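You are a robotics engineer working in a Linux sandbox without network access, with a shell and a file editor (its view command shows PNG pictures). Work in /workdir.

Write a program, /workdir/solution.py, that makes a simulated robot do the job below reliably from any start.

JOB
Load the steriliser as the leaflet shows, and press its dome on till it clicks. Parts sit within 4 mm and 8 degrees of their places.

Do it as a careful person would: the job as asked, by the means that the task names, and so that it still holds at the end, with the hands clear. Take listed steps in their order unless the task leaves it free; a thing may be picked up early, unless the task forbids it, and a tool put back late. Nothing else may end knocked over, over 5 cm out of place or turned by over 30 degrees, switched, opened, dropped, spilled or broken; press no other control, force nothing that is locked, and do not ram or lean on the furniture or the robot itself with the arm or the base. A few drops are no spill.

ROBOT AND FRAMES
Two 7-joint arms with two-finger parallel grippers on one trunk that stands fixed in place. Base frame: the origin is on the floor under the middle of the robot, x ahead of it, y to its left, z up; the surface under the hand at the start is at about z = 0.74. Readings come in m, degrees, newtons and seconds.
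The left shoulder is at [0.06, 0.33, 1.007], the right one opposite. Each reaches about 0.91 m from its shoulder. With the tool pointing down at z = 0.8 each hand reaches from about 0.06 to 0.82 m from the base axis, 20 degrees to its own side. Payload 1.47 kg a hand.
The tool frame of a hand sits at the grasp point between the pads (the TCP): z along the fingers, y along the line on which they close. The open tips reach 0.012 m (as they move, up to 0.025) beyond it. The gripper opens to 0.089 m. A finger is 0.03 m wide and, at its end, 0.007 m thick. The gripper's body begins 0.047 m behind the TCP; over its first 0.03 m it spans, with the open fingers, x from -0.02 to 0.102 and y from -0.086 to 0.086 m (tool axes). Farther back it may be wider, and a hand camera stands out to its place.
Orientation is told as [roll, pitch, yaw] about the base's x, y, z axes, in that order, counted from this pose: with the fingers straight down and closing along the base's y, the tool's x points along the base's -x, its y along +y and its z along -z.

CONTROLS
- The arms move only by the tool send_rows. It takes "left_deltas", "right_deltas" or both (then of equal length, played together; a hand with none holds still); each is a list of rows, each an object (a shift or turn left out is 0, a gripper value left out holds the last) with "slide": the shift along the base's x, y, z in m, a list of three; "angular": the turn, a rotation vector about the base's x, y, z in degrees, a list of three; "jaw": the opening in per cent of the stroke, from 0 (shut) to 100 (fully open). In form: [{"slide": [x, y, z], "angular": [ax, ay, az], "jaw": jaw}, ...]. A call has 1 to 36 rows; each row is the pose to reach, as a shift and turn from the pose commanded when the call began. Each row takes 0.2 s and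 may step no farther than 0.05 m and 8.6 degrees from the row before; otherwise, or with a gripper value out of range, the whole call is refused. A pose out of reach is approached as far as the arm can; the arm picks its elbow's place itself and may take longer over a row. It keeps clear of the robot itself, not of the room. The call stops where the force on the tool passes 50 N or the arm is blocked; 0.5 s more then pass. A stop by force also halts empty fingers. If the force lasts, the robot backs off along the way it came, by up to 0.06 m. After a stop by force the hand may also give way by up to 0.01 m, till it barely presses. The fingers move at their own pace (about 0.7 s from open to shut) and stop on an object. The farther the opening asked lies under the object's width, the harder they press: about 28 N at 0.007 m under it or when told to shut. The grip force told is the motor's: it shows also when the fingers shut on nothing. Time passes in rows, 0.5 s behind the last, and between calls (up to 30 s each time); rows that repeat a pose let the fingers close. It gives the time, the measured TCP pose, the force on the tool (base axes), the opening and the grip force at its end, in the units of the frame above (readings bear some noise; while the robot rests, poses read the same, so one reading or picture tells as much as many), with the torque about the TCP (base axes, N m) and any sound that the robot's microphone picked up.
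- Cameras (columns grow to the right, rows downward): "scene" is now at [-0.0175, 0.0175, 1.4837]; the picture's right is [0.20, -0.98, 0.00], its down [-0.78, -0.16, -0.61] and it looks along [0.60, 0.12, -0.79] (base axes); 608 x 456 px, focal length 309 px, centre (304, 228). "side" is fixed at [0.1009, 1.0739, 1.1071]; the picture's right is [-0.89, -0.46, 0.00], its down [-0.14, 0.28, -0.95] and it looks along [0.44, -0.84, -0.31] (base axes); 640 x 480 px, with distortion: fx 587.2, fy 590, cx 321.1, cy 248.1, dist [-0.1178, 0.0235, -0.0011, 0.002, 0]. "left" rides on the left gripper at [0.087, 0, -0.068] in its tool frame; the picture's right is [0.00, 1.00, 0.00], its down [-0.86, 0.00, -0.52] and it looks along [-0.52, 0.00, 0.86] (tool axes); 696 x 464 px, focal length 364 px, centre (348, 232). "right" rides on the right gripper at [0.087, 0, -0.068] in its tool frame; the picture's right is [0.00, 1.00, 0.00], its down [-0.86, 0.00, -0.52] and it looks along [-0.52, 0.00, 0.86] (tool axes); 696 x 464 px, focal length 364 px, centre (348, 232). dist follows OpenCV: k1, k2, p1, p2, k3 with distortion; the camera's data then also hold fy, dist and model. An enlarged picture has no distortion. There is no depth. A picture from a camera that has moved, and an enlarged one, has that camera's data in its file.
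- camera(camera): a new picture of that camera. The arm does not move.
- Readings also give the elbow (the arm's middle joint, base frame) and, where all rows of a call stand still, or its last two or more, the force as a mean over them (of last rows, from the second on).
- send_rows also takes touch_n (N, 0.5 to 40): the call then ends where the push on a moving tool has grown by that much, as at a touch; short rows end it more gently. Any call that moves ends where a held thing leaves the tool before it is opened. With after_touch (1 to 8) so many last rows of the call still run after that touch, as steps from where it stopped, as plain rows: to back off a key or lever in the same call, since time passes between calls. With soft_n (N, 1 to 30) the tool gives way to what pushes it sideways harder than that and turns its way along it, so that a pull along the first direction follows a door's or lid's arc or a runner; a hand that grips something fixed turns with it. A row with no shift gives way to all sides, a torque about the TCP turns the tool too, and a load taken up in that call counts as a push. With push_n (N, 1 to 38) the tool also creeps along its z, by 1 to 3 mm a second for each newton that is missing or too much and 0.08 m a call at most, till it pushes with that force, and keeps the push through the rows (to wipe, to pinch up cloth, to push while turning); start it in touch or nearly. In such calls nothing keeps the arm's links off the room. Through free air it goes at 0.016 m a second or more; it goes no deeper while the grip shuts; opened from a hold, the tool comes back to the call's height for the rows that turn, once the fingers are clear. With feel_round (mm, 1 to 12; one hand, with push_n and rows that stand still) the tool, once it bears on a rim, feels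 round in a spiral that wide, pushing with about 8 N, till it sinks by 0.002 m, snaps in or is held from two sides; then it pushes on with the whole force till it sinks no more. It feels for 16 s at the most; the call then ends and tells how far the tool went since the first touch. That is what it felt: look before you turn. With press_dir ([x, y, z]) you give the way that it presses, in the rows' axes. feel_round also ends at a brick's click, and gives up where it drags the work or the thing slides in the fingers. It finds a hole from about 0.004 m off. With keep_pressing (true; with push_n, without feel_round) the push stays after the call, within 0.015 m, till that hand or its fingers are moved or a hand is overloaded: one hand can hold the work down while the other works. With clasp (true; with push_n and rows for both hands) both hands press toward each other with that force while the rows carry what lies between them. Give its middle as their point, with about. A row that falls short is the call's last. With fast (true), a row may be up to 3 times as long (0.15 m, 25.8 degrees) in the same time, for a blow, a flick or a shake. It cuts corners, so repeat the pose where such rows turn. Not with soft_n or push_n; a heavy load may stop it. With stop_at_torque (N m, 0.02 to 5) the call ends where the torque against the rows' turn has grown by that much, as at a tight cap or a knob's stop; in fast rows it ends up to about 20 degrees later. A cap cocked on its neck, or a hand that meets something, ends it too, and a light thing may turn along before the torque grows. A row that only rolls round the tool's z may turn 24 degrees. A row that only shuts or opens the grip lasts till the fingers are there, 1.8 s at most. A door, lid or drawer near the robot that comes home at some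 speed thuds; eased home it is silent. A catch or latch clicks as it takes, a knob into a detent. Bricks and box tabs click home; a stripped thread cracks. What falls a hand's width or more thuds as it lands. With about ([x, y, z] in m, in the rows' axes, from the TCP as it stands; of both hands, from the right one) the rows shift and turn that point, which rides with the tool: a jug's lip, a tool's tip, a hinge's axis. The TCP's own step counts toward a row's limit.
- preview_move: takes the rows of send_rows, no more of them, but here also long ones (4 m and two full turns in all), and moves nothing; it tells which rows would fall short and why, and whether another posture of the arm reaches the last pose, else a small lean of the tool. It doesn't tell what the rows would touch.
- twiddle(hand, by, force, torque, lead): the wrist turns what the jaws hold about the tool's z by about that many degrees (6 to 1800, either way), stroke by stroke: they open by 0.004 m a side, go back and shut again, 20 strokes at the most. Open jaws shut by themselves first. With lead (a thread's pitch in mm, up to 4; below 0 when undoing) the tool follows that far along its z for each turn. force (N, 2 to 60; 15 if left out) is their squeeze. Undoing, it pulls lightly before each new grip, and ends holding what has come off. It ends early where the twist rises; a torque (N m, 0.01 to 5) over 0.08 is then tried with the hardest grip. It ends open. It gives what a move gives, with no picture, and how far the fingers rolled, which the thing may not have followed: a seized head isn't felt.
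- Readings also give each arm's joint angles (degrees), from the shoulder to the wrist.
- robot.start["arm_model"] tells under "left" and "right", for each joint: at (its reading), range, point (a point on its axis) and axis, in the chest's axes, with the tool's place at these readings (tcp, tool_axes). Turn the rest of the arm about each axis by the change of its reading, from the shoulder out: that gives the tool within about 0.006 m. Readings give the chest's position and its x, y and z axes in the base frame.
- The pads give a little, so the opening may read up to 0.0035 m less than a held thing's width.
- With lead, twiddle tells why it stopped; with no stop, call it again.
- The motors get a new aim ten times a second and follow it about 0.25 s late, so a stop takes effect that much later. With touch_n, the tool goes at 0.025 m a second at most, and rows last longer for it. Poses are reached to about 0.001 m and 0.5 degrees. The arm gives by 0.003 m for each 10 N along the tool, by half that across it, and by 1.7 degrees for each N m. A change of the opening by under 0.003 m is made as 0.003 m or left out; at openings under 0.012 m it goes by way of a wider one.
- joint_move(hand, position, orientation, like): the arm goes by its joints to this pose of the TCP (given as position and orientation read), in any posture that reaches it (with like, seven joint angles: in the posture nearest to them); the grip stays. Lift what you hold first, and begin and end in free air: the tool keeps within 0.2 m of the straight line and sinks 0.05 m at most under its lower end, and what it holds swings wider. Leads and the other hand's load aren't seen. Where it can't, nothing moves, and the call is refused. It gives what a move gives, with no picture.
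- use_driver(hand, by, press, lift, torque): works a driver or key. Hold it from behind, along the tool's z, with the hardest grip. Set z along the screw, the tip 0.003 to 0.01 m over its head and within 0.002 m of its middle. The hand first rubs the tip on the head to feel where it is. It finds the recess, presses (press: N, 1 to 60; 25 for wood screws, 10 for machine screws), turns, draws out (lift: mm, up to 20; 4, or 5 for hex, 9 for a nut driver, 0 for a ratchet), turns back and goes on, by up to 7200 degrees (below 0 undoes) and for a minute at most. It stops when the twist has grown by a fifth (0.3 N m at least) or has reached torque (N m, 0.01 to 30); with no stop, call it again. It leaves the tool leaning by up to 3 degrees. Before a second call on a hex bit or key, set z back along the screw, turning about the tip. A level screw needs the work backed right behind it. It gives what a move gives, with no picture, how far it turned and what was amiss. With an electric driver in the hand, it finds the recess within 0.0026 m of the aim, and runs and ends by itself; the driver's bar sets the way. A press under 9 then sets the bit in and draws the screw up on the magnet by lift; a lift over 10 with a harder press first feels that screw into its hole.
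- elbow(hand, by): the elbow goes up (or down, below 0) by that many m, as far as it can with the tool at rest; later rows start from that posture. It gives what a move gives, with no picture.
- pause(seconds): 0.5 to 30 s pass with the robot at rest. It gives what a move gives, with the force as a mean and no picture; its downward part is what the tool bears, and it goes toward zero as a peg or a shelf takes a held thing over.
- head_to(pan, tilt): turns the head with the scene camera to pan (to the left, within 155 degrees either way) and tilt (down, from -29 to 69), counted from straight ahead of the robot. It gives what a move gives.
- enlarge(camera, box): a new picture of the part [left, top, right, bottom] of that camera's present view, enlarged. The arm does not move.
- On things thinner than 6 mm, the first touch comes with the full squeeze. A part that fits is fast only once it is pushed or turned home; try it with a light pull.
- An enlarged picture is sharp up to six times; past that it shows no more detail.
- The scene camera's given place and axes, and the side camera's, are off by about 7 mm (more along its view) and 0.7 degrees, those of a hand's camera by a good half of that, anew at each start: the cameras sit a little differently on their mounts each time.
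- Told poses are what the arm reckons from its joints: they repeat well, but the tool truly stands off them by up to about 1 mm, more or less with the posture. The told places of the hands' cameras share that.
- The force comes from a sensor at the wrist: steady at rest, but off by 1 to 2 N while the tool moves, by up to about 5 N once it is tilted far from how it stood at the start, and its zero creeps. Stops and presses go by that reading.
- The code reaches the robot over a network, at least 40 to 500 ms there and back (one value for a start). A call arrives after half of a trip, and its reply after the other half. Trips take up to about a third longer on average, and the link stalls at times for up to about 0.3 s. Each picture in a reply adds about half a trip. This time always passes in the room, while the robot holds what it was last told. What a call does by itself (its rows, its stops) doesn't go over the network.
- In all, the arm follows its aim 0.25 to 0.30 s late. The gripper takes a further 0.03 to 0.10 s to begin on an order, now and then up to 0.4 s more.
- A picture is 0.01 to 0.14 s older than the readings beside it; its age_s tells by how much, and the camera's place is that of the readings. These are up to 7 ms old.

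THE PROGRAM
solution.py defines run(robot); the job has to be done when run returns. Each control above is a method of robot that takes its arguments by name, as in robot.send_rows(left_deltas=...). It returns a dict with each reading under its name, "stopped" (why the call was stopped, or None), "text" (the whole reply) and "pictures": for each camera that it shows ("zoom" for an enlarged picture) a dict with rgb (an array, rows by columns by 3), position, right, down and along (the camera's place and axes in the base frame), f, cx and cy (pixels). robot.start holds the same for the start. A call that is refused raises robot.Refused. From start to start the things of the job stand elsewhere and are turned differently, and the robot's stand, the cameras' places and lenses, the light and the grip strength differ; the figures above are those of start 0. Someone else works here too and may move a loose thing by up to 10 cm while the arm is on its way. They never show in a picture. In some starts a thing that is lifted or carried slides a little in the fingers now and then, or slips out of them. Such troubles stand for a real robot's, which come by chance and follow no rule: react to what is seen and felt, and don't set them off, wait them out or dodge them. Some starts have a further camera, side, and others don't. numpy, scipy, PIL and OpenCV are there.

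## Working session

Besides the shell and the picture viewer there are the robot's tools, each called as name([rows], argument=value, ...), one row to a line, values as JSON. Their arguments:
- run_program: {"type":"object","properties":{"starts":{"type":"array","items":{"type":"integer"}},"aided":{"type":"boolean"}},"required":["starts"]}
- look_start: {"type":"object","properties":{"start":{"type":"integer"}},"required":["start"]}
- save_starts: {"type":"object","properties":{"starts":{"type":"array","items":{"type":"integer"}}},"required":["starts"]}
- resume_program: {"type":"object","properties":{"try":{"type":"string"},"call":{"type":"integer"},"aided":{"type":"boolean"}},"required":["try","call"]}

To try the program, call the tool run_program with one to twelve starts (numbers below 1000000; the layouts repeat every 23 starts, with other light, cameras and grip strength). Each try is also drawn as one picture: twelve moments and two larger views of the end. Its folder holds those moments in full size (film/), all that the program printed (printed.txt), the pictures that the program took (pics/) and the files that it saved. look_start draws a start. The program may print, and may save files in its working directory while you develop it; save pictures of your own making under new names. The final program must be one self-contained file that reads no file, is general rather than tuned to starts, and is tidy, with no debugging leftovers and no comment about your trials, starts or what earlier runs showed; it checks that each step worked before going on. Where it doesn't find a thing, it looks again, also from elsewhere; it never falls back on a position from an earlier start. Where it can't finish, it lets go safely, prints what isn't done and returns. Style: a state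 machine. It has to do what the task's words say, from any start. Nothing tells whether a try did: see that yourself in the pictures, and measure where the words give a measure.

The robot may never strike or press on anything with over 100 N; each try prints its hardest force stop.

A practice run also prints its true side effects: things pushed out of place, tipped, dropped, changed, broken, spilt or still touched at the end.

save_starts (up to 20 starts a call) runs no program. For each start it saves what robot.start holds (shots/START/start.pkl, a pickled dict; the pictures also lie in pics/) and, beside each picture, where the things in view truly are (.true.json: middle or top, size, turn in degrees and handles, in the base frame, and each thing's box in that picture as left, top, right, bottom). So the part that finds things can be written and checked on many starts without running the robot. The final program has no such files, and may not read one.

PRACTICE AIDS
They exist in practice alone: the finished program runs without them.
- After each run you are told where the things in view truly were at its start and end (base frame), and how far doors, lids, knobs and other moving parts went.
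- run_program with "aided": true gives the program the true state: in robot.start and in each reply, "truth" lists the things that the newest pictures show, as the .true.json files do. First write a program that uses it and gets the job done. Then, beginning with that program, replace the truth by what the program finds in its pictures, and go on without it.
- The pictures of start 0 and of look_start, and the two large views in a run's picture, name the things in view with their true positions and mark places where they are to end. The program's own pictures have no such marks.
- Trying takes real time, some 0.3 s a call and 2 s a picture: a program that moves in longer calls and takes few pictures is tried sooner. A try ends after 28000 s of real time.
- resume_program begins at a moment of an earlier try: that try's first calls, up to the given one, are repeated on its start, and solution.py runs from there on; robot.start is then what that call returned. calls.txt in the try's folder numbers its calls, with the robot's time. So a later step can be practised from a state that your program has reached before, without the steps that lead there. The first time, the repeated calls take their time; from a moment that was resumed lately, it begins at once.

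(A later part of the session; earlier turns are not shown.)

```bash
cd /workdir && cat src/35_search.py src/40_arm.py
```

```text
# ---------------------------------------------------------------- finding things

class Stencil:
    """Points where a thing shows its colours (weighted by area) and a fringe where it does not (negative)."""

    def __init__(self, points, colours, weights, revolves):
        self.points, self.colours, self.weights = np.array(points), np.array(colours), np.array(weights)
        self.revolves = revolves

    @staticmethod
    def of_lathe(shape, colours, fringe):
        """One set of points for every ten degrees between the line of sight and the axis."""
        sets = []
        for polar in np.radians(np.clip(np.arange(0, 181, 10), 2, 178)):
            toward = np.array([np.sin(polar), 0, np.cos(polar)])
            eye = shape.middle + 0.4 * toward
            ticks = np.linspace(-1.1, 1.1, 90) * shape.size
            u, v = (t.ravel()[:, None] for t in np.meshgrid(ticks, ticks))
            rays = -0.4 * toward + u * np.array([0, 1, 0]) + v * np.cross(toward, [0, 1, 0])
            seen, depth = shape.cast(eye, rays)
            hits = np.nonzero(np.isin(seen, colours))[0]
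            area = max(len(hits), 1) * (ticks[1] - ticks[0]) ** 2 / MM ** 2
            border, normals, border_colours = shape.edges(eye)
            border = border + fringe * normals
            beside = shape.cast(eye, border - eye)[0]
            outside = np.nonzero(np.isin(border_colours, colours[:2]) & (beside != border_colours))[0]
            if not len(hits) or not len(outside):
                sets.append((np.zeros((110, 3)), np.zeros(110, int), np.zeros(110)))
                continue
            shuffle = np.random.default_rng(0).permutation
            hits, outside = np.resize(shuffle(hits), 80), np.resize(shuffle(outside), 30)
            sets.append((np.concatenate([eye + rays[hits] * depth[hits, None], border[outside]]),
                         np.concatenate([seen[hits], border_colours[outside]]),
                         np.concatenate([np.full(80, area / 80), np.full(30, -0.6 * area / 30)])))
        return Stencil(*zip(*sets), revolves=True)

    @staticmethod
    def of_sheet(inside, outside, area):
        weights = [area / len(inside)] * len(inside) + [-area / len(outside)] * len(outside)
        return Stencil([np.concatenate([inside, outside])], [[WHITE] * len(weights)], [weights], revolves=False)

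    def placed(self, middles, axes, shape, eye):
        """The points, colours and weights for many poses. For a sheet, the axes are its x axes."""
        if self.revolves:
            toward = unit(eye - middles)
            which = np.rint(angle_between(toward, axes) / 10).astype(int)
            z = axes
            x = unit(toward - dot(toward, z)[:, None] * z + 1e-9)
        else:
            which, x, z = np.zeros(len(axes), int), axes, np.broadcast_to(UP, axes.shape)
        frames = np.stack([x, np.cross(z, x), z], axis=1)
        return middles[:, None] + (self.points[which] - shape.middle) @ frames, self.colours[which], self.weights[which]


@dataclass
class Habit:
    """How a kind of thing looks and lies; anchors (radius, height in mm) are the middles of its coloured patches."""
    stencil: Stencil
    axes: np.ndarray
    colour: int = WHITE
    anchors: list = ()
    least_fill: float = 0.6


def make_habits():
    along, side = np.linspace(-180, 180, 13), np.linspace(15, 135, 5)
    board = Stencil.of_sheet(
        MM * np.concatenate([grid([-28, 28], along, [9]), grid([-18, -6, 6, 18], [-191, -186, 186, 191], [9])]),
        MM * np.concatenate([grid([-38, 38], along, [6]), grid([-18, -6, 6, 18], [-210, -201, 201, 210], [6])]), 25000)
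    leaflet = Stencil.of_sheet(
        CARD.apply(MM * np.concatenate([grid([0], along, [6, 14]), grid([0], [-203, -195, 195, 203], side)])),
        np.concatenate([MM * grid([-10], along, [0]), CARD.apply(MM * grid([0], [-220, 220], side))]), 40000)
    return {
        collar_kind: Habit(Stencil.of_lathe(COLLAR, [PURPLE], 3 * MM), directions([0, 35, 90, 180], 12), PURPLE, [(0, 10)]),
        teat_kind: Habit(Stencil.of_lathe(TEAT, [AMBER], 3 * MM), directions([0, 45, 110], 12), AMBER, [(0, 12)]),
        soother_kind: Habit(Stencil.of_lathe(SOOTHER, [PINK, AMBER, WHITE], 3 * MM), directions([0, 40, 60, 129, 180], 12),
                            PINK, [(0, 28)], 0.5),
        bottle_kind: Habit(Stencil.of_lathe(BOTTLE, [PURPLE], 4 * MM), directions([0, 90], 24), PURPLE,
                           [(19, 34), (19, 100)], 0.25),
        dome_kind: Habit(Stencil.of_lathe(DOME, [GREEN], 4 * MM), UP[None], least_fill=0.3),
        rack_kind: Habit(Stencil.of_lathe(RACK, [GREEN], 6 * MM), UP[None], least_fill=0.35),
        base_kind: Habit(Stencil.of_lathe(BASE, [WHITE], 8 * MM), UP[None], least_fill=0.4),
        board_kind: Habit(board, heading(np.radians(np.arange(-90, 90, 10))), least_fill=0.4),
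        leaflet_kind: Habit(leaflet, heading(np.radians(np.arange(-40, 41, 8))), least_fill=0.4),
    }


class Search:
    """Looks for things in a set of pictures; pixels that a known thing accounts for count no more."""
    FIELD = np.array([[0.22, -0.72], [1.2, 0.85]])

    def __init__(self, habits, views, known=()):
        self.habits, self.views = habits, views
        self.free = [view.open.copy() for view in views]
        self.random = np.random.default_rng(1)
        for thing in known:
            self.account_for(thing)

    def account_for(self, thing):
        shape = thing.kind.shape
        colours = [WHITE, *shape.colours] if isinstance(shape, Lathe) else [PURPLE, PINK, AMBER, GREEN, WHITE]
        outline = np.concatenate([pose.apply(body.surface(0.02)) for body, pose in thing.bodies()])
        for view, free in zip(self.views, self.free):
            ahead = outline[view.camera.local(outline)[:, 2] > 0.02]
            if len(ahead):
                mask = np.zeros(free.shape, np.uint8)
                cv2.fillConvexPoly(mask, cv2.convexHull(np.clip(view.project(ahead), -5000, 5000).astype(np.int32)), 1)
                free[(cv2.dilate(mask, np.ones((7, 7), np.uint8)) > 0) & np.isin(view.labels, colours)] = False

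    def rate(self, kind, middles, axes):
        """For many poses: how much of its colours each accounts for (mm², less if it is ill filled), and its fill."""
        habit = self.habits[kind]
        hit, seen, spilt = np.zeros((3, len(middles)))
        for view, free in zip(self.views, self.free):
            for part in np.array_split(np.arange(len(middles)), len(middles) // 2000 + 1):
                points, colours, weights = habit.stencil.placed(middles[part], axes[part], kind.shape, view.camera.p)
                where = view.index(view.project(points))
                nearness = np.minimum(1, 0.45 / np.linalg.norm(middles[part] - view.camera.p, axis=1)) ** 2
                weights = weights * free[where] * nearness[:, None]
                match = view.labels[where] == colours
                seen[part] += np.maximum(weights, 0).sum(axis=1)
                hit[part] += (np.maximum(weights, 0) * match).sum(axis=1)
                spilt[part] -= (np.minimum(weights, 0) * match).sum(axis=1)
        area = np.maximum(hit - spilt, 0)
        fill = area / np.maximum(seen, 100)
        return area * fill, fill

    def seeds(self, kind, supports, zone):
        """Poses worth trying: at each blob of the kind's colour, or for a large thing all over the table."""
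        habit, shape = self.habits[kind], kind.shape
        middles, axes = [np.zeros((0, 3))], [np.zeros((0, 3))]
        for support in supports:
            if habit.anchors:
                heights = support - shape.lowest(habit.axes)
                for view, free in zip(self.views, self.free):
                    pixels = view.blobs((view.labels == habit.colour) & free, 15)[0][:, None]
                    back = -view.rays(pixels)
                    outward = unit(back - dot(back, habit.axes)[..., None] * habit.axes)
                    for radius, height in np.array(habit.anchors) * MM:
                        patch = radius * outward + height * habit.axes
                        origins = view.at_height(pixels, heights + patch[..., 2]) - patch
                        middles.append((origins + shape.middle[2] * habit.axes).reshape(-1, 3))
                        axes.append(np.tile(habit.axes, (len(pixels), 1)))
            else:
                pitch = 0.015 if habit.stencil.revolves else 0.025
                spots = grid(*(np.arange(a, b, pitch) for a, b in self.FIELD.T), [support + shape.middle[2]])
                middles.append(np.repeat(spots, len(habit.axes), axis=0))
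                axes.append(np.tile(habit.axes, (len(spots), 1)))
        middles, axes = np.concatenate(middles), np.concatenate(axes)
        keep = np.all((middles[:, :2] > self.FIELD[0]) & (middles[:, :2] < self.FIELD[1]), axis=1)
        if zone is not None:
            keep &= np.linalg.norm(middles[:, :2] - zone[0][:2], axis=1) < zone[1]
        return middles[keep], axes[keep]

    def polish(self, kind, middle, axis):
        """Climbs to the best pose near by."""
        habit = self.habits[kind]
        tumbles = habit.stencil.revolves and len(habit.axes) > 1
        shift = np.array([1, 1, 0.5 * tumbles]) * (7 if habit.anchors else 12 if habit.stencil.revolves else 25) * MM
        lean = 0.15 * tumbles * np.ones(3) if habit.stencil.revolves else np.array([0.07, 0.07, 0])
        if kind is bottle_kind:
            lean = np.array([0.12, 0.12, 0.03]) * (abs(axis[2]) < 0.9)
        for scale in 0.72 ** np.arange(8 if habit.anchors else 11):
            noise = self.random.normal(size=(2, 70, 3)) * scale
            noise[:, 0] = 0
            middles, axes = middle + noise[0] * shift, unit(axis + noise[1] * lean)
            if habit.stencil.revolves:
                floor = TABLE - 2 * MM - kind.shape.lowest(axes) + kind.shape.middle[2] * axes[:, 2]
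                middles[:, 2] = np.maximum(middles[:, 2], floor)
            merits, fills = self.rate(kind, middles, axes)
            best = np.argmax(merits)
            middle, axis = middles[best], axes[best]
        return merits[best], fills[best], middle, axis

    def best_of(self, kind, middles, axes):
        """Tries each way of lying at the most promising spots; gives the merit and pose of the best, or None."""
        merits = self.rate(kind, middles, axes)[0]
        offers = []
        for _ in range(3):
            if not np.any(merits > 20):
                break
            near = np.linalg.norm(middles - middles[np.argmax(merits)], axis=1) < max(0.02, 0.3 * kind.shape.size)
            for slope in np.unique(axes[near & (merits > 0.3 * merits.max()), 2]):
                seed = np.argmax(merits * near * (axes[:, 2] == slope))
                offers.append(self.polish(kind, middles[seed], axes[seed]))
            merits[near] = 0
        offers = [offer for offer in offers if offer[0] > 100 and offer[1] > self.habits[kind].least_fill]
        if not offers:
            return None
        merit, _, middle, axis = max(offers, key=lambda offer: offer[0])
        pose = Pose.along(middle, axis) if self.habits[kind].stencil.revolves else Pose.flat(*middle, bearing(axis))
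        return merit, Thing(kind, pose.moved(-pose.R @ kind.shape.middle))

    def find(self, wanted, supports=(TABLE, TABLE + 12 * MM), zone=None):
        """Looks for the kinds in the list (one entry a thing) and takes the plainest first."""
        wanted, found = list(wanted), []
        pools = {kind: self.seeds(kind, supports, zone) for kind in dict.fromkeys(wanted)}
        offers = {kind: self.best_of(kind, *pool) for kind, pool in pools.items()}
        while any(offers.values()):
            thing = max(filter(None, offers.values()), key=lambda offer: offer[0])[1]
            if thing.kind is bottle_kind:
                self.tell_ends(thing)
            self.account_for(thing)
            found.append(thing)
            wanted.remove(thing.kind)
            for kind, offer in offers.items():
                if offer and (kind is thing.kind or np.linalg.norm(offer[1].middle - thing.middle) < 0.15):
                    offers[kind] = self.best_of(kind, *pools[kind]) if kind in wanted else None
        return found

    def tell_ends(self, bottle):
        """A bottle's bands look alike: its neck is at the end where clear wall stands out beyond them."""
        if abs(bottle.pose.axis[2]) > 0.7:
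            return
        centre = bottle.pose.apply(67 * MM * UP)
        turned = bottle.pose.turned(np.pi * unit(np.cross(bottle.pose.axis, UP)), centre)
        merits = []
        for pose in (bottle.pose, turned):
            across = unit(np.cross(pose.axis, UP))
            neck = pose.apply(MM * grid([0], [0], np.arange(2, 14, 2.0)))
            merit = 0.0
            for view in self.views:
                if angle_between(view.camera.p - centre, pose.axis) % 180 > 40 and view.shows(neck).all():
                    side = unit(np.cross(centre - view.camera.p, pose.axis))
                    light = [view.sample(view.project(neck + offset * MM * side)[None])[0].mean()
                             for offset in (-22, -13, -6, 6, 13, 22)]
                    merit += np.mean(light[1:5]) - min(light[0], light[5])
            merits.append(merit)
        bottle.pose = (bottle.pose, turned)[int(np.argmax(merits))]
# ---------------------------------------------------------------- room to move

class Terrain:
    """Heights of the things over the table, widened by several margins. What is above it can go straight up or down."""
    CORNER, SIZE = np.array([0.0, -0.9]), np.array([1450, 1900])
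    MARGINS = (1, 2, 3, 5, 8, 15)

    def __init__(self, things, floor=TABLE):
        heights = np.full(self.SIZE, floor, np.float32)
        for thing in things:
            for shape, pose in thing.bodies():
                points = pose.apply(shape.skin)
                np.maximum.at(heights.ravel(), self.cells(points), points[:, 2].astype(np.float32))
        heights = cv2.morphologyEx(heights, cv2.MORPH_CLOSE, np.ones((3, 3), np.uint8))
        self.maps = {}
        for margin, growth in zip(self.MARGINS, np.diff(self.MARGINS, prepend=0)):
            heights = cv2.dilate(heights, cv2.getStructuringElement(cv2.MORPH_ELLIPSE, (2 * growth + 1,) * 2))
            self.maps[margin] = heights.ravel()

    def cells(self, points):
        rows, columns = (np.clip(((points[..., k] - self.CORNER[k]) / MM).astype(int), 0, self.SIZE[k] - 1) for k in (0, 1))
        return rows * self.SIZE[1] + columns

    def gap(self, points, margin=15):
        """How far each set of points is above what lies within the margin (mm) of it."""
        return np.min(points[..., 2] - self.maps[margin][self.cells(points)], axis=-1)

    def clearance(self, points):
        """The room (mm) round each set of points; room below counts for more than room to the side."""
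        cells = self.cells(points)
        return np.max([np.minimum(margin, 1.6 / MM * np.min(points[..., 2] - self.maps[margin][cells], axis=-1))
                       for margin in self.MARGINS[:-1]], axis=0)


# ---------------------------------------------------------------- the arms

class Interrupted(Exception):
    """A move did not end as planned."""


def about_y(angle):
    return turn(angle[..., None] * [0.0, 1.0, 0.0])


def about_z(angle):
    return turn(angle[..., None] * UP)


class Arm:
    """One arm. Its joints turn in turn about z and y; the left arm's readings count the turns about z backwards."""
    UPPER_ARM, FOREARM, HAND = np.array([[0.0525, 0, 0.293], [-0.0775, 0, 0.3425], [-0.076, 0, 0.247]])
    SPAN = 0.637
    BALL = directions([90, 115, 145, 180], 10)
    FLIP = np.diag([-1.0, 1, -1])

    def __init__(self, robot, side):
        self.robot, self.side = robot, side
        sign = 1 if side == "left" else -1
        self.senses = np.resize([-sign, 1], 7)
        self.shoulder = np.array([0.06, 0.33 * sign, 1.007])
        self.parking = Pose(np.array([0.33, 0.5 * sign, 1.1]), attitude(20 * DEGREE * sign, 0.0, 0.0))
        self.mount, self.clicks = Mount(), 0
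        self.read(robot.start)

    def read(self, reply):
        R = Rotation.from_euler("xyz", reply[self.side + "_orientation"], degrees=True).as_matrix() @ self.FLIP
        self.tool = Pose(np.array(reply[self.side + "_position"], float), R)
        self.joints = self.senses * np.radians(reply[self.side + "_joint angles"])
        self.width = reply[self.side + "_grip_width"]
        self.grip_force = reply[self.side + "_gripper_force"]
        self.force = np.array(reply[self.side + "_wrist_force"], float)
        self.clicks += any(line.startswith("heard") and ("snap" in line or "click" in line) for line in reply["text"].splitlines())

    def look(self):
        return View(self.robot.camera(camera=self.side)["pictures"][self.side], self.mount, self.tool, self.width)

    # What the arm can do.

    def links(self, joints):
        """The poses of the forearm (at the wrist) and of the tool, for an array of postures."""
        q = joints.T
        upper = about_z(q[0]) @ about_y(q[1]) @ about_z(q[2])
        lower = upper @ about_y(q[3])
        forearm = Pose(self.shoulder + upper @ self.UPPER_ARM + lower @ self.FOREARM, lower @ about_z(q[4]))
        hand = forearm.R @ about_y(q[5])
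        return forearm, Pose(forearm.p + hand @ self.HAND, hand @ about_z(q[6] + np.pi))

    def postures(self, tools, lift=0.0, step=10, near=None):
        """For an array of tool poses, the least strained postures with the elbow up, and their strains.

        Each turn of the last joint fixes the wrist and so the forearm; the right turn sets the wrist's hinge square to it.
        """
        last = np.radians(np.arange(-160, 161, step))
        x, y, z = (tools.R[:, None, :, k] for k in range(3))
        cosine, sine = np.cos(last)[:, None], np.sin(last)[:, None]
        offset, hinge = cosine * x - sine * y, -sine * x - cosine * y
        wrist = tools.p[:, None] - self.HAND[2] * z + self.HAND[0] * offset - self.shoulder
        level, height = np.hypot(wrist[..., 0], wrist[..., 1]), wrist[..., 2]
        (a, a_angle), (b, b_angle) = ((np.linalg.norm(v), np.arctan2(v[0], v[2])) for v in (self.UPPER_ARM, self.FOREARM))
        bend = np.arccos(np.clip((level ** 2 + height ** 2 - a * a - b * b) / (2 * a * b), -1, 1))
        first = bearing(wrist)
        second = np.arctan2(level, height) - np.arctan2(b * np.sin(bend), a + b * np.cos(bend)) - a_angle
        fourth = bend + a_angle - b_angle
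        outward, pitch = heading(first), (second + fourth)[..., None]
        forearm, under = np.sin(pitch) * outward + np.cos(pitch) * UP, np.cos(pitch) * outward - np.sin(pitch) * UP
        fifth = np.arctan2(-dot(hinge, under), dot(hinge, np.cross(UP, outward)))
        sixth = np.arctan2(dot(forearm, offset), dot(forearm, z))
        joints = np.stack(np.broadcast_arrays(first, second, 0.0, fourth, fifth, sixth, last), axis=-1)
        askew = np.maximum(np.abs(dot(forearm, hinge)) / DEGREE - 0.65 * step, 0)
        span = np.hypot(level, np.maximum(np.abs(height), height + lift))
        strain = ((last / (150 * DEGREE)) ** 2 + (fifth / (90 * DEGREE)) ** 2 + (np.maximum(span - 0.56, 0) / 0.07) ** 2
                  + (np.maximum(30 * DEGREE - sixth, 0) / (30 * DEGREE)) ** 2 + askew ** 2)
        strain[(askew > 4) | (span > self.SPAN) | (level < 0.2) | (wrist[..., 0] < 0.12) | (fourth > 165 * DEGREE)
               | (np.abs(fifth) > 140 * DEGREE) | (sixth < -70 * DEGREE) | (sixth > 160 * DEGREE)] += 1000
        best = np.argmin(strain + (0 if near is None else 4 * np.sum((joints - near) ** 2, axis=-1)), axis=1)
        rows = np.arange(len(best))
        return joints[rows, best], np.where(strain[rows, best] < 1000, strain[rows, best], np.inf)

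    def posture(self, tool, near=None):
        return self.postures(tool[None], step=1, near=near)[0][0]

    @staticmethod
    def poise(tools):
        """A merit for the attitude of each tool pose; minus infinity where it leans too far."""
        _, roll, lean = attitude_angles(tools.R)
        possible = (lean > -46 * DEGREE) & (lean < 64 * DEGREE) & (np.abs(roll) < 22 * DEGREE)
        strain = (lean / np.where(lean > 0, 38 * DEGREE, 28 * DEGREE)) ** 2 + (roll / (12 * DEGREE)) ** 2
        return np.where(possible, -strain, -np.inf)

    def body(self, joints, points, tools=None):
        """Points on the gripper (given in tool axes), the wrist and the forearm, for an array of postures."""
        forearm, reached = self.links(joints)
        tools = tools or reached
        balls = [(tools.p - back * tools.axis, 0.052) for back in (0.19, 0.23, 0.27)]
        balls += [(forearm.p + side * width * forearm.R[..., 1] - back * forearm.axis, 0.05)
                  for back, width in ((0, 0.055), (0.07, 0.055), (0.14, 0.04), (0.21, 0.015)) for side in (-1, 0, 1)]
        return np.concatenate([tools.apply(points)] + [middle[:, None] + r * self.BALL for middle, r in balls], axis=1)

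    # Moving.

    def command(self, control, **arguments):
        """Calls a control of the robot. Tells whether a touch ended the call; any other stop interrupts."""
        try:
            reply = control(**arguments)
        except self.robot.Refused as refusal:
            raise Interrupted(str(refusal)) from None
        self.read(reply)
        if reply["stopped"] and "as much as was asked" not in reply["stopped"]:
            raise Interrupted(reply["stopped"])
        return bool(reply["stopped"])

    def send(self, rows, **options):
        return self.command(self.robot.send_rows, **{self.side + "_deltas": rows}, **options)

    def follow(self, poses, touch=None):
        """Goes through the poses, a row each. Tells whether a touch ended the move."""
        start = self.tool
        while poses:
            part, poses = poses[:36], poses[36:]
            rows = [{"slide": (pose.p - start.p).tolist(),
                     "angular": Rotation.from_matrix(pose.R @ start.R.T).as_rotvec(degrees=True).tolist()} for pose in part]
            if self.send(rows, **({"touch_n": touch} if touch else {})):
                return True
            start = part[-1]
        return False

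    @staticmethod
    def paced(path, step):
        """Poses along a path (an array of poses), no more than a step or six degrees apart."""
        effort = np.hypot(np.linalg.norm(np.diff(path.p, axis=0), axis=1) / step, path[:-1].angle_to(path[1:]) / 6.5)
        effort = np.concatenate([[0], np.cumsum(effort + 1e-6)])
        marks = np.linspace(0, effort[-1], int(effort[-1]) + 2)[1:]
        places = np.column_stack([np.interp(marks, effort, column) for column in path.p.T])
        return [Pose(p, R) for p, R in zip(places, Slerp(effort, Rotation.from_matrix(path.R))(marks).as_matrix())]

    def glide(self, goal, step=0.02, touch=None):
        return self.follow(self.paced(Pose(np.array([self.tool.p, goal.p]), np.array([self.tool.R, goal.R])), step), touch)

    def settle(self, goal):
        """Makes up what the arm fell short of a goal."""
        for _ in range(3):
            miss, askew = np.linalg.norm(goal.p - self.tool.p), self.tool.angle_to(goal)
            if miss < 0.7 * MM and askew < 0.4:
                return
            self.glide(goal)
        if np.linalg.norm(goal.p - self.tool.p) > 2.5 * MM or self.tool.angle_to(goal) > 2:
            raise Interrupted("the arm does not reach its pose")

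    def shaft(self, tool, joints, height):
        """Tool poses from this one straight up to the height, drawn in where the arm would not reach."""
        rises = np.linspace(0, max(height - tool.p[2], 0), 20)[:, None] * UP
        wrists = self.links(joints[None])[0].p - self.shoulder + rises
        span = max(self.SPAN, np.linalg.norm(wrists[0]))
        allowed = np.sqrt(span ** 2 - np.minimum(wrists[:, 2], 0.55) ** 2)
        drawn = np.minimum(allowed / np.hypot(wrists[:, 0], wrists[:, 1]) - 1, 0)[:, None] * wrists * [1, 1, 0]
        return Pose(tool.p + rises + drawn, np.tile(tool.R, (20, 1, 1)))

    def swing_to(self, goal, joints):
        """Moves the joints evenly to that posture, in stretches short enough to keep near the planned way."""
        count = int(np.abs(joints - self.joints)[:6].max() / (60 * DEGREE)) + 1
        stops = np.linspace(self.joints, joints, count + 1)[1:]
        for tool, like in zip([*self.links(stops)[1][:-1], goal], stops):
            orientation = Rotation.from_matrix(tool.R @ self.FLIP).as_euler("xyz", degrees=True)
            self.command(self.robot.joint_move, hand=self.side, position=tool.p.tolist(), orientation=orientation.tolist(),
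                         like=np.degrees(self.senses * like).tolist())

    def travel(self, goal, terrain, over=0.0, load=np.zeros((0, 3))):
        """Up, across the terrain and down to that far over the goal. The load is points on what the hand holds."""
        points = np.concatenate([gripper_points(round(self.width, 3), round(self.width, 3)), load])
        final = self.posture(goal)
        goal = goal.moved(over * UP)
        final = self.posture(goal, near=final)
        for height in np.arange(min(self.tool.p[2], goal.p[2]), 1.3, 0.015):
            ascent, descent = self.shaft(self.tool, self.joints, height), self.shaft(goal, final, height)
            start = self.joints + self.posture(ascent[-1], self.joints) - self.posture(self.tool, self.joints)
            end = self.posture(descent[-1], near=final)
            if terrain.gap(self.body(np.linspace(start, end, 60), points)).min() > 0.02:
                break
        else:
            raise Interrupted("there is no clear way")
        if height > self.tool.p[2] + 3 * MM:
            self.follow(self.paced(ascent, 0.03))
        self.swing_to(descent[-1], end)
        if height > goal.p[2] + MM:
            self.follow(self.paced(descent[::-1], 0.03))
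        if np.linalg.norm(goal.p - self.tool.p) > 4 * MM or self.tool.angle_to(goal) > 2:
            self.settle(goal)

    def holds(self, grip):
        return self.grip_force > (1.5 if grip.soft else 10) and self.width < grip.width + 3 * MM

    def set_jaw(self, width):
        if abs(width - self.width) > MM or self.grip_force > 1:
            self.send([{"jaw": float(np.clip(100 * width / STROKE, 0, 100))}])

    def wait(self):
        self.command(self.robot.pause, seconds=0.5)
```

```bash
cd /workdir && cat src/50_plan.py src/55_scene.py
```

```text
# ---------------------------------------------------------------- planning

@cache
def grasps_of(kind, grip):
    """The tool poses, in the part's frame, that close on the grip and touch the part nowhere else, and their merits."""
    lean, side, depth = grid(np.arange(-180, 180, 10) * DEGREE, np.arange(-12, 13, 3) * MM,
                             np.array([-2, 0.5, 2.5, 4, 6, 8, 11, 15, 20, 26]) * MM).T
    R, tip = attitude(0.0, 0.0, lean), fingertip(grip.width)
    spots = np.column_stack([side, np.zeros_like(side), tip - depth])
    tools = Pose(grip.middle - dot(R, spots[:, None]), R)
    line = tools.inverse().apply(MM * grid([0], [0], np.linspace(grip.low, grip.high, 16)))
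    inside = np.min([PAD_HALF - np.abs(line[..., 0]), tip - line[..., 2], line[..., 2] - tip + PAD_LENGTH], axis=0)
    hold = np.clip((inside - MM) / (4 * MM), 0, 1).mean(axis=1) * (grip.high - grip.low)
    tools, merits = tools[hold > 3], -20 / hold[hold > 3] - (side[hold > 3] / (18 * MM)) ** 2
    pad = finger_blocks(grip.width)[0].surface(2.5 * MM) + [0, 2 * MM, 0]
    points = np.concatenate([pad, gripper_points(grip.width + 4 * MM, grip.width)])
    margins = np.where(points[:, 2] < -0.046, 4 * MM, 1.3 * MM)
    points = tools.apply(points)
    free = np.all([np.all(shape.distance(pose.local(points)) > margins, axis=1)
                   for shape, pose in Thing(kind, Pose.flat(0, 0, 0)).bodies()], axis=0)
    return tools[free], merits[free]


def tightness(room):
    return np.where(room < 1, np.inf, 16 / np.maximum(room, 1))


def stances(arm, pose, grasps, points, terrain, shunned=()):
    """For each grasp of a part at that pose, the best turn about the part's axis: its merit and its tool pose."""
    spins = Pose(np.zeros((24, 3)), about_z(np.arange(24) * 15 * DEGREE))
    tools = (Pose.along(pose.p, pose.axis) * spins)[None] * grasps[:, None]
    merits, joints = arm.poise(tools), np.zeros(tools.p.shape[:2] + (7,))
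    for failed in shunned:
        alike = (np.linalg.norm(tools.p - failed.p, axis=-1) < 0.03) & (dot(tools.R, failed.R).sum(axis=-1) > 2.8)
        merits[alike] -= 5

    def open_ones():
        indices = np.argwhere(np.isfinite(merits))
        return [tuple(chunk.T) for chunk in np.array_split(indices, len(indices) // 500 + 1) if len(chunk)]

    rough = np.zeros_like(merits)
    for subset in (points[:60:3], points[::7]):
        for which in open_ones():
            rough[which] = tightness(terrain.clearance(tools[which].apply(subset)))
        merits[np.isinf(rough)] = -np.inf
    for which in open_ones():
        joints[which], strain = arm.postures(tools[which], lift=0.09)
        merits[which] -= strain
    merits[np.argsort(np.argsort(rough - merits, axis=1), axis=1) >= 6] = -np.inf
    for which in open_ones():
        merits[which] -= tightness(terrain.clearance(arm.body(joints[which], points, tools[which])))
    best = (np.arange(len(merits)), merits.argmax(axis=1))
    return merits[best], tools[best]


def viewpoint(arm, terrain, target, side, distance):
    """A tool pose from which the hand's camera sees the target, as near as may be from that side and distance."""
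    azimuth, lean, farther = grid(np.arange(0, 360, 10) * DEGREE, np.arange(-20, 41, 10) * DEGREE, [1, 1.15, 1.35, 1.7]).T
    R = attitude(azimuth, 0.0, lean)
    tools = Pose(target - R @ CAMERA_SPOT - (distance * farther)[:, None] * (R @ CAMERA_VIEW), R)
    joints, strain = arm.postures(tools)
    merits = arm.poise(tools) - strain - (wrap(azimuth - side) / (20 * DEGREE)) ** 2 - 12 * (farther - 1)
    merits[terrain.gap(arm.body(joints, gripper_points(STROKE, STROKE), tools)) < 0.025] = -np.inf
    return tools[np.argmax(merits)] if np.isfinite(merits.max()) else None


@dataclass
class Move:
    """One arm takes a part with the tool at the pick pose and lets it go at the goal: its seat, or a rest on the table."""
    merit: float
    arm: Arm
    part: Thing
    grip: Grip
    opening: float
    pick: Pose
    goal: Pose
    rest: Pose = None
    held: Pose = None
    mishaps: int = 0


def best_of(moves):
    return max((move for move in moves if move and np.isfinite(move.merit)), key=lambda move: move.merit, default=None)


class Planner:
    """Weighs the ways of moving one part among the other things."""
    RELEASE = 7 * MM
    GOOD = -19

    def __init__(self, part, things, shunned=()):
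        self.part, self.things, self.shunned, self.picks = part, things, shunned, {}
        self.without = Terrain([thing for thing in things if thing is not part])

    @cached_property
    def with_part(self):
        return Terrain(self.things)

    def picks_of(self, arm, grip):
        """For each grasp: the merit, tool pose and opening of the best way to take the part."""
        if (arm, grip) not in self.picks:
            grasps, holds = grasps_of(self.part.kind, grip)
            widest = 2 * self.part.kind.shape.radius
            openings = [grip.width + 13 * MM, grip.width + 8 * MM]
            if self.part.pose.tilt > 20 and grip.width < widest < 0.05:
                openings.append(widest + 11 * MM)
            ways = [stances(arm, self.part.pose, grasps, gripper_points(opening, grip.width), self.with_part, self.shunned)
                    for opening in openings]
            best = np.argmax([merits for merits, _ in ways], axis=0)
            self.picks[arm, grip] = [(ways[k][0][i] + holds[i], ways[k][1][i], openings[k]) for i, k in enumerate(best)]
        return self.picks[arm, grip]

    def places(self, arm, grip, grasps, goal):
        return stances(arm, goal, grasps, gripper_points(grip.width + self.RELEASE, grip.width), self.without)

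    def best_move(self, arms, goal):
        moves = []
        for arm, grip in product(arms, self.part.kind.grips):
            picks = self.picks_of(arm, grip)
            merits = np.array([pick[0] for pick in picks])
            usable = np.argsort(-merits)[:np.isfinite(merits).sum()]
            if len(usable):
                merits = merits[usable] + self.places(arm, grip, grasps_of(self.part.kind, grip)[0][usable], goal)[0]
                _, tool, opening = picks[usable[np.argmax(merits)]]
                moves.append(Move(merits.max(), arm, self.part, grip, opening, tool, goal))
        return best_of(moves)

    def rests(self, spots):
        """Ways to put the part on the table: the pose in which it is let go and that in which it settles."""
        shape = self.part.kind.shape
        for spot, (tilt, settled) in product(spots, self.part.kind.rests):
            axes = directions([tilt], 8)
            for axis, final in zip(axes, np.resize(directions([settled], 8), axes.shape)):
                yield shape.resting(spot, axis), shape.resting(spot, final)

    def relay(self, arms, spots, seat, to_beat):
        """A move to a rest on the table from which the part goes to its seat better, or which is more upright at least."""
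        endings = []
        for arm, grip in product(arms, self.part.kind.grips):
            grasps, holds = grasps_of(self.part.kind, grip)
            merits = holds + self.places(arm, grip, grasps, seat)[0]
            if np.isfinite(merits).any():
                endings.append((arm, grip, grasps[np.isfinite(merits)], merits[np.isfinite(merits)]))
        best = None
        for goal, rest in self.rests(spots):
            move = self.best_move(arms, goal)
            if not move or move.merit <= to_beat:
                continue
            onward = max([np.max(merits + self.places(arm, grip, grasps, rest)[0]) for arm, grip, grasps, merits in endings]
                         + [-100 - rest.tilt if rest.tilt < self.part.pose.tilt - 20 else -np.inf])
            if min(move.merit, onward) > to_beat:
                to_beat = min(move.merit, onward)
                best = replace(move, merit=to_beat, rest=rest)
            if to_beat > self.GOOD + 3:
                break
        return best
# ---------------------------------------------------------------- what is where

FIXTURES = [board_kind, leaflet_kind]
KINDS = STEPS + [base_kind] + FIXTURES


class Scene:
    """The things whose places are known, and those that have gone from where they were."""

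    def __init__(self):
        self.habits = make_habits()
        self.things, self.lost = [], []
        self.table = None

    def all_of(self, kind):
        return [thing for thing in self.things if thing.kind is kind]

    def besides(self, thing):
        return [other for other in self.things if other is not thing]

    def missing(self):
        return [kind for kind in KINDS for _ in range(kind.count - len(self.all_of(kind)))]

    def terrain(self, floor=TABLE):
        return Terrain(self.things + self.lost, floor)

    def lose(self, thing):
        self.things.remove(thing)
        self.lost.append(thing)

    def seats(self, kind):
        """Where the things of this kind belong, the farthest first."""
        holder = self.all_of(rack_kind if kind in PLACES else base_kind)
        if not holder or kind not in STEPS:
            return []
        if kind not in PLACES:
            return [holder[0].pose.moved((RACK_LEDGE if kind is rack_kind else DOME_LEDGE) * UP)]
        peg, height = PLACES[kind]
        seats = [holder[0].pose * Pose.flat(*spot[:2], height * MM) for spot, at in zip(STATION_SPOTS, STATIONS) if at is peg]
        return sorted(seats, key=lambda seat: -seat.p[0])

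    @staticmethod
    def sits_at(thing, seat):
        slack = 3.5 * MM if thing.kind in PLACES else 5 * MM
        off = np.linalg.norm(thing.middle - seat.apply(thing.kind.shape.middle))
        return off < slack and angle_between(thing.pose.axis, seat.axis) < (7 if thing.kind in PLACES else 3)

    def is_seated(self, thing):
        return any(self.sits_at(thing, seat) for seat in self.seats(thing.kind))

    def empty_seats(self, kind):
        return [seat for seat in self.seats(kind) if not any(self.sits_at(thing, seat) for thing in self.all_of(kind))]

    def undone(self):
        """The steps of the leaflet that are still open, in their order."""
        return [kind for kind in STEPS if sum(map(self.is_seated, self.all_of(kind))) < kind.count]

    def riders(self, thing):
        """What goes along when this thing is shifted."""
        kinds = {rack_kind: list(PLACES), base_kind: STEPS}.get(thing.kind, [])
        if not any(map(self.is_seated, self.all_of(rack_kind))) and thing.kind is base_kind:
            return []
        return [part for part in self.things if part.kind in kinds and self.is_seated(part)]

    def refit(self, thing, views, reaches=WIDE):
        """The pose of a thing that is about where it was and lies as it did; None if the pictures do not bear that out."""
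        trial = Thing(thing.kind, thing.pose)
        turns = (0.3, 0.3, 5) if thing.pose.tilt < 1.5 else (2, 2, 8)
        share = adjust({trial: Guess(thing.pose, (8, 8, 1), turns)}, views, reaches, self.besides(thing))[trial]
        return trial.pose if share >= thing.kind.least_share else None

    def confirm(self, thing, views, reaches=WIDE):
        pose = self.refit(thing, views, reaches)
        if pose:
            for part in self.riders(thing):
                part.pose = pose * thing.pose.inverse() * part.pose
            thing.pose = pose
        return pose is not None

    def well_seen(self, thing, views):
        """The pictures that would show a good part of the thing from near by."""
        def shows(view):
            sight = view.camera.p - thing.middle
            end_on = thing.kind is bottle_kind and abs(unit(sight) @ thing.pose.axis) > 0.8
            return np.linalg.norm(sight) < 0.4 and not end_on and visible_edges(thing, view, self.besides(thing))[3] > 0.5
        return [] if thing.kind in FIXTURES else [view for view in views if shows(view)]

    def review(self, views, but=None):
        """Loses each loose thing that the pictures show to have gone. Tells whether all is as it was."""
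        unchanged = True
        for thing in [thing for thing in self.besides(but) if not self.is_seated(thing) and not self.riders(thing)]:
            if good := self.well_seen(thing, views):
                pose = self.refit(thing, good)
                if not pose or np.linalg.norm((pose.p - thing.pose.p)[:2]) > 7 * MM:
                    self.lose(thing)
                    unchanged = False
        return unchanged

    def inspect(self, views):
        """Measures afresh the dome if it is on, else the base and all that is seated in it."""
        seated = sorted(filter(self.is_seated, self.things), key=lambda thing: STEPS.index(thing.kind))
        for thing in seated[-1:] if dome_kind not in self.undone() else self.all_of(base_kind) + seated:
            if thing.kind not in PLACES or len(self.well_seen(thing, views)) >= 2:
                trial = Thing(thing.kind, thing.pose)
                if measure(trial, views, WIDE[1:], self.besides(thing)) < thing.kind.least_share:
                    self.lose(thing)
                    continue
                for part in self.riders(thing):
                    part.pose = part.pose.moved(trial.pose.p - thing.pose.p)
                thing.pose = trial.pose

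    def find_missing(self, views):
        """Searches the pictures for all that is missing: where it was, where it belongs, then everywhere."""
        for ghost in self.lost:
            for pose in [ghost.pose] + self.empty_seats(ghost.kind) * (ghost.kind in PLACES):
                trial = Thing(ghost.kind, pose)
                if ghost.kind in self.missing() and len(self.well_seen(trial, views)) >= 2:
                    self.admit(trial, views)
        for kinds in ([rack_kind, base_kind], [dome_kind, *PLACES], FIXTURES):
            wanted = [kind for kind in self.missing() if kind in kinds]
            supports = [TABLE + height * MM for height in ((0, 12, 25, 45) if self.lost else (0, 12))]
            for thing in Search(self.habits, views, self.things).find(wanted, supports if dome_kind in kinds else [TABLE]):
                if thing.kind is rack_kind:
                    orient_rack(thing, views)
                self.admit(thing, views)
        self.lost = [thing for thing in self.lost if thing.kind in self.missing()]

    def admit(self, thing, views):
        """Takes a thing as found if its shape fits the pictures and it is none of the known ones."""
        if thing.kind in FIXTURES or measure(thing, views, WIDE[1:], self.things) > thing.kind.least_share:
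            if all(np.linalg.norm(thing.middle - other.middle) > 0.015 for other in self.all_of(thing.kind)):
                self.things.append(thing)

    @staticmethod
    def calibrate(things, views, reaches, by_holes):
        """Finds how the cameras sit on their mounts, from things that stand on the table."""
        upright = [thing for thing in things if thing.kind not in (soother_kind, bottle_kind, *FIXTURES)
                   and thing.pose.tilt < 37 and abs(thing.middle[2] - thing.kind.shape.middle[2] - TABLE) < 0.02]
        guesses = {thing: Guess(stood_up(thing, TABLE), (15, 15, 0.5), (0.1, 0.1, 15)) for thing in upright}
        adjust(guesses, views, reaches, mounts=list(dict.fromkeys(view.mount for view in views)), by_holes=by_holes)

    def note_table(self):
        """The table reaches at least as far as the things on it."""
        spots = np.array([thing.middle[:2] for thing in self.things], np.float32)
        rims = [thing.pose.apply(0.08 * directions([90], 12))[:, :2] for thing in self.things
                if thing.kind in (base_kind, rack_kind, dome_kind)]
        self.table = cv2.convexHull(np.concatenate([spots, *rims]).astype(np.float32))

    def free_spots(self, part, terrain):
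        """Places on the table with room for the part, those that suit both arms and are roomiest first."""
        spots = grid(np.arange(0.36, 0.85, 0.01), np.arange(-0.4, 0.6, 0.01), [TABLE])
        inside = np.array([cv2.pointPolygonTest(self.table, (float(x), float(y)), True) for x, y, _ in spots])
        taken = (terrain.maps[1] > TABLE + MM).reshape(Terrain.SIZE)
        room = cv2.distanceTransform((~taken).astype(np.uint8), cv2.DIST_L2, 5).ravel()[terrain.cells(spots)] * MM
        room = room - part.kind.shape.radius
        merits = np.minimum(room, 0.08) - 0.2 * np.linalg.norm(spots[:, :2] - [0.52, 0.1], axis=1)
        merits[(room < 0.012) | (inside < 0.02)] = -np.inf
        chosen = []
        while np.isfinite(merits.max()) and len(chosen) < 8:
            chosen.append(spots[np.argmax(merits)])
            merits[np.linalg.norm(spots - chosen[-1], axis=1) < 0.07] = -np.inf
        return chosen
```

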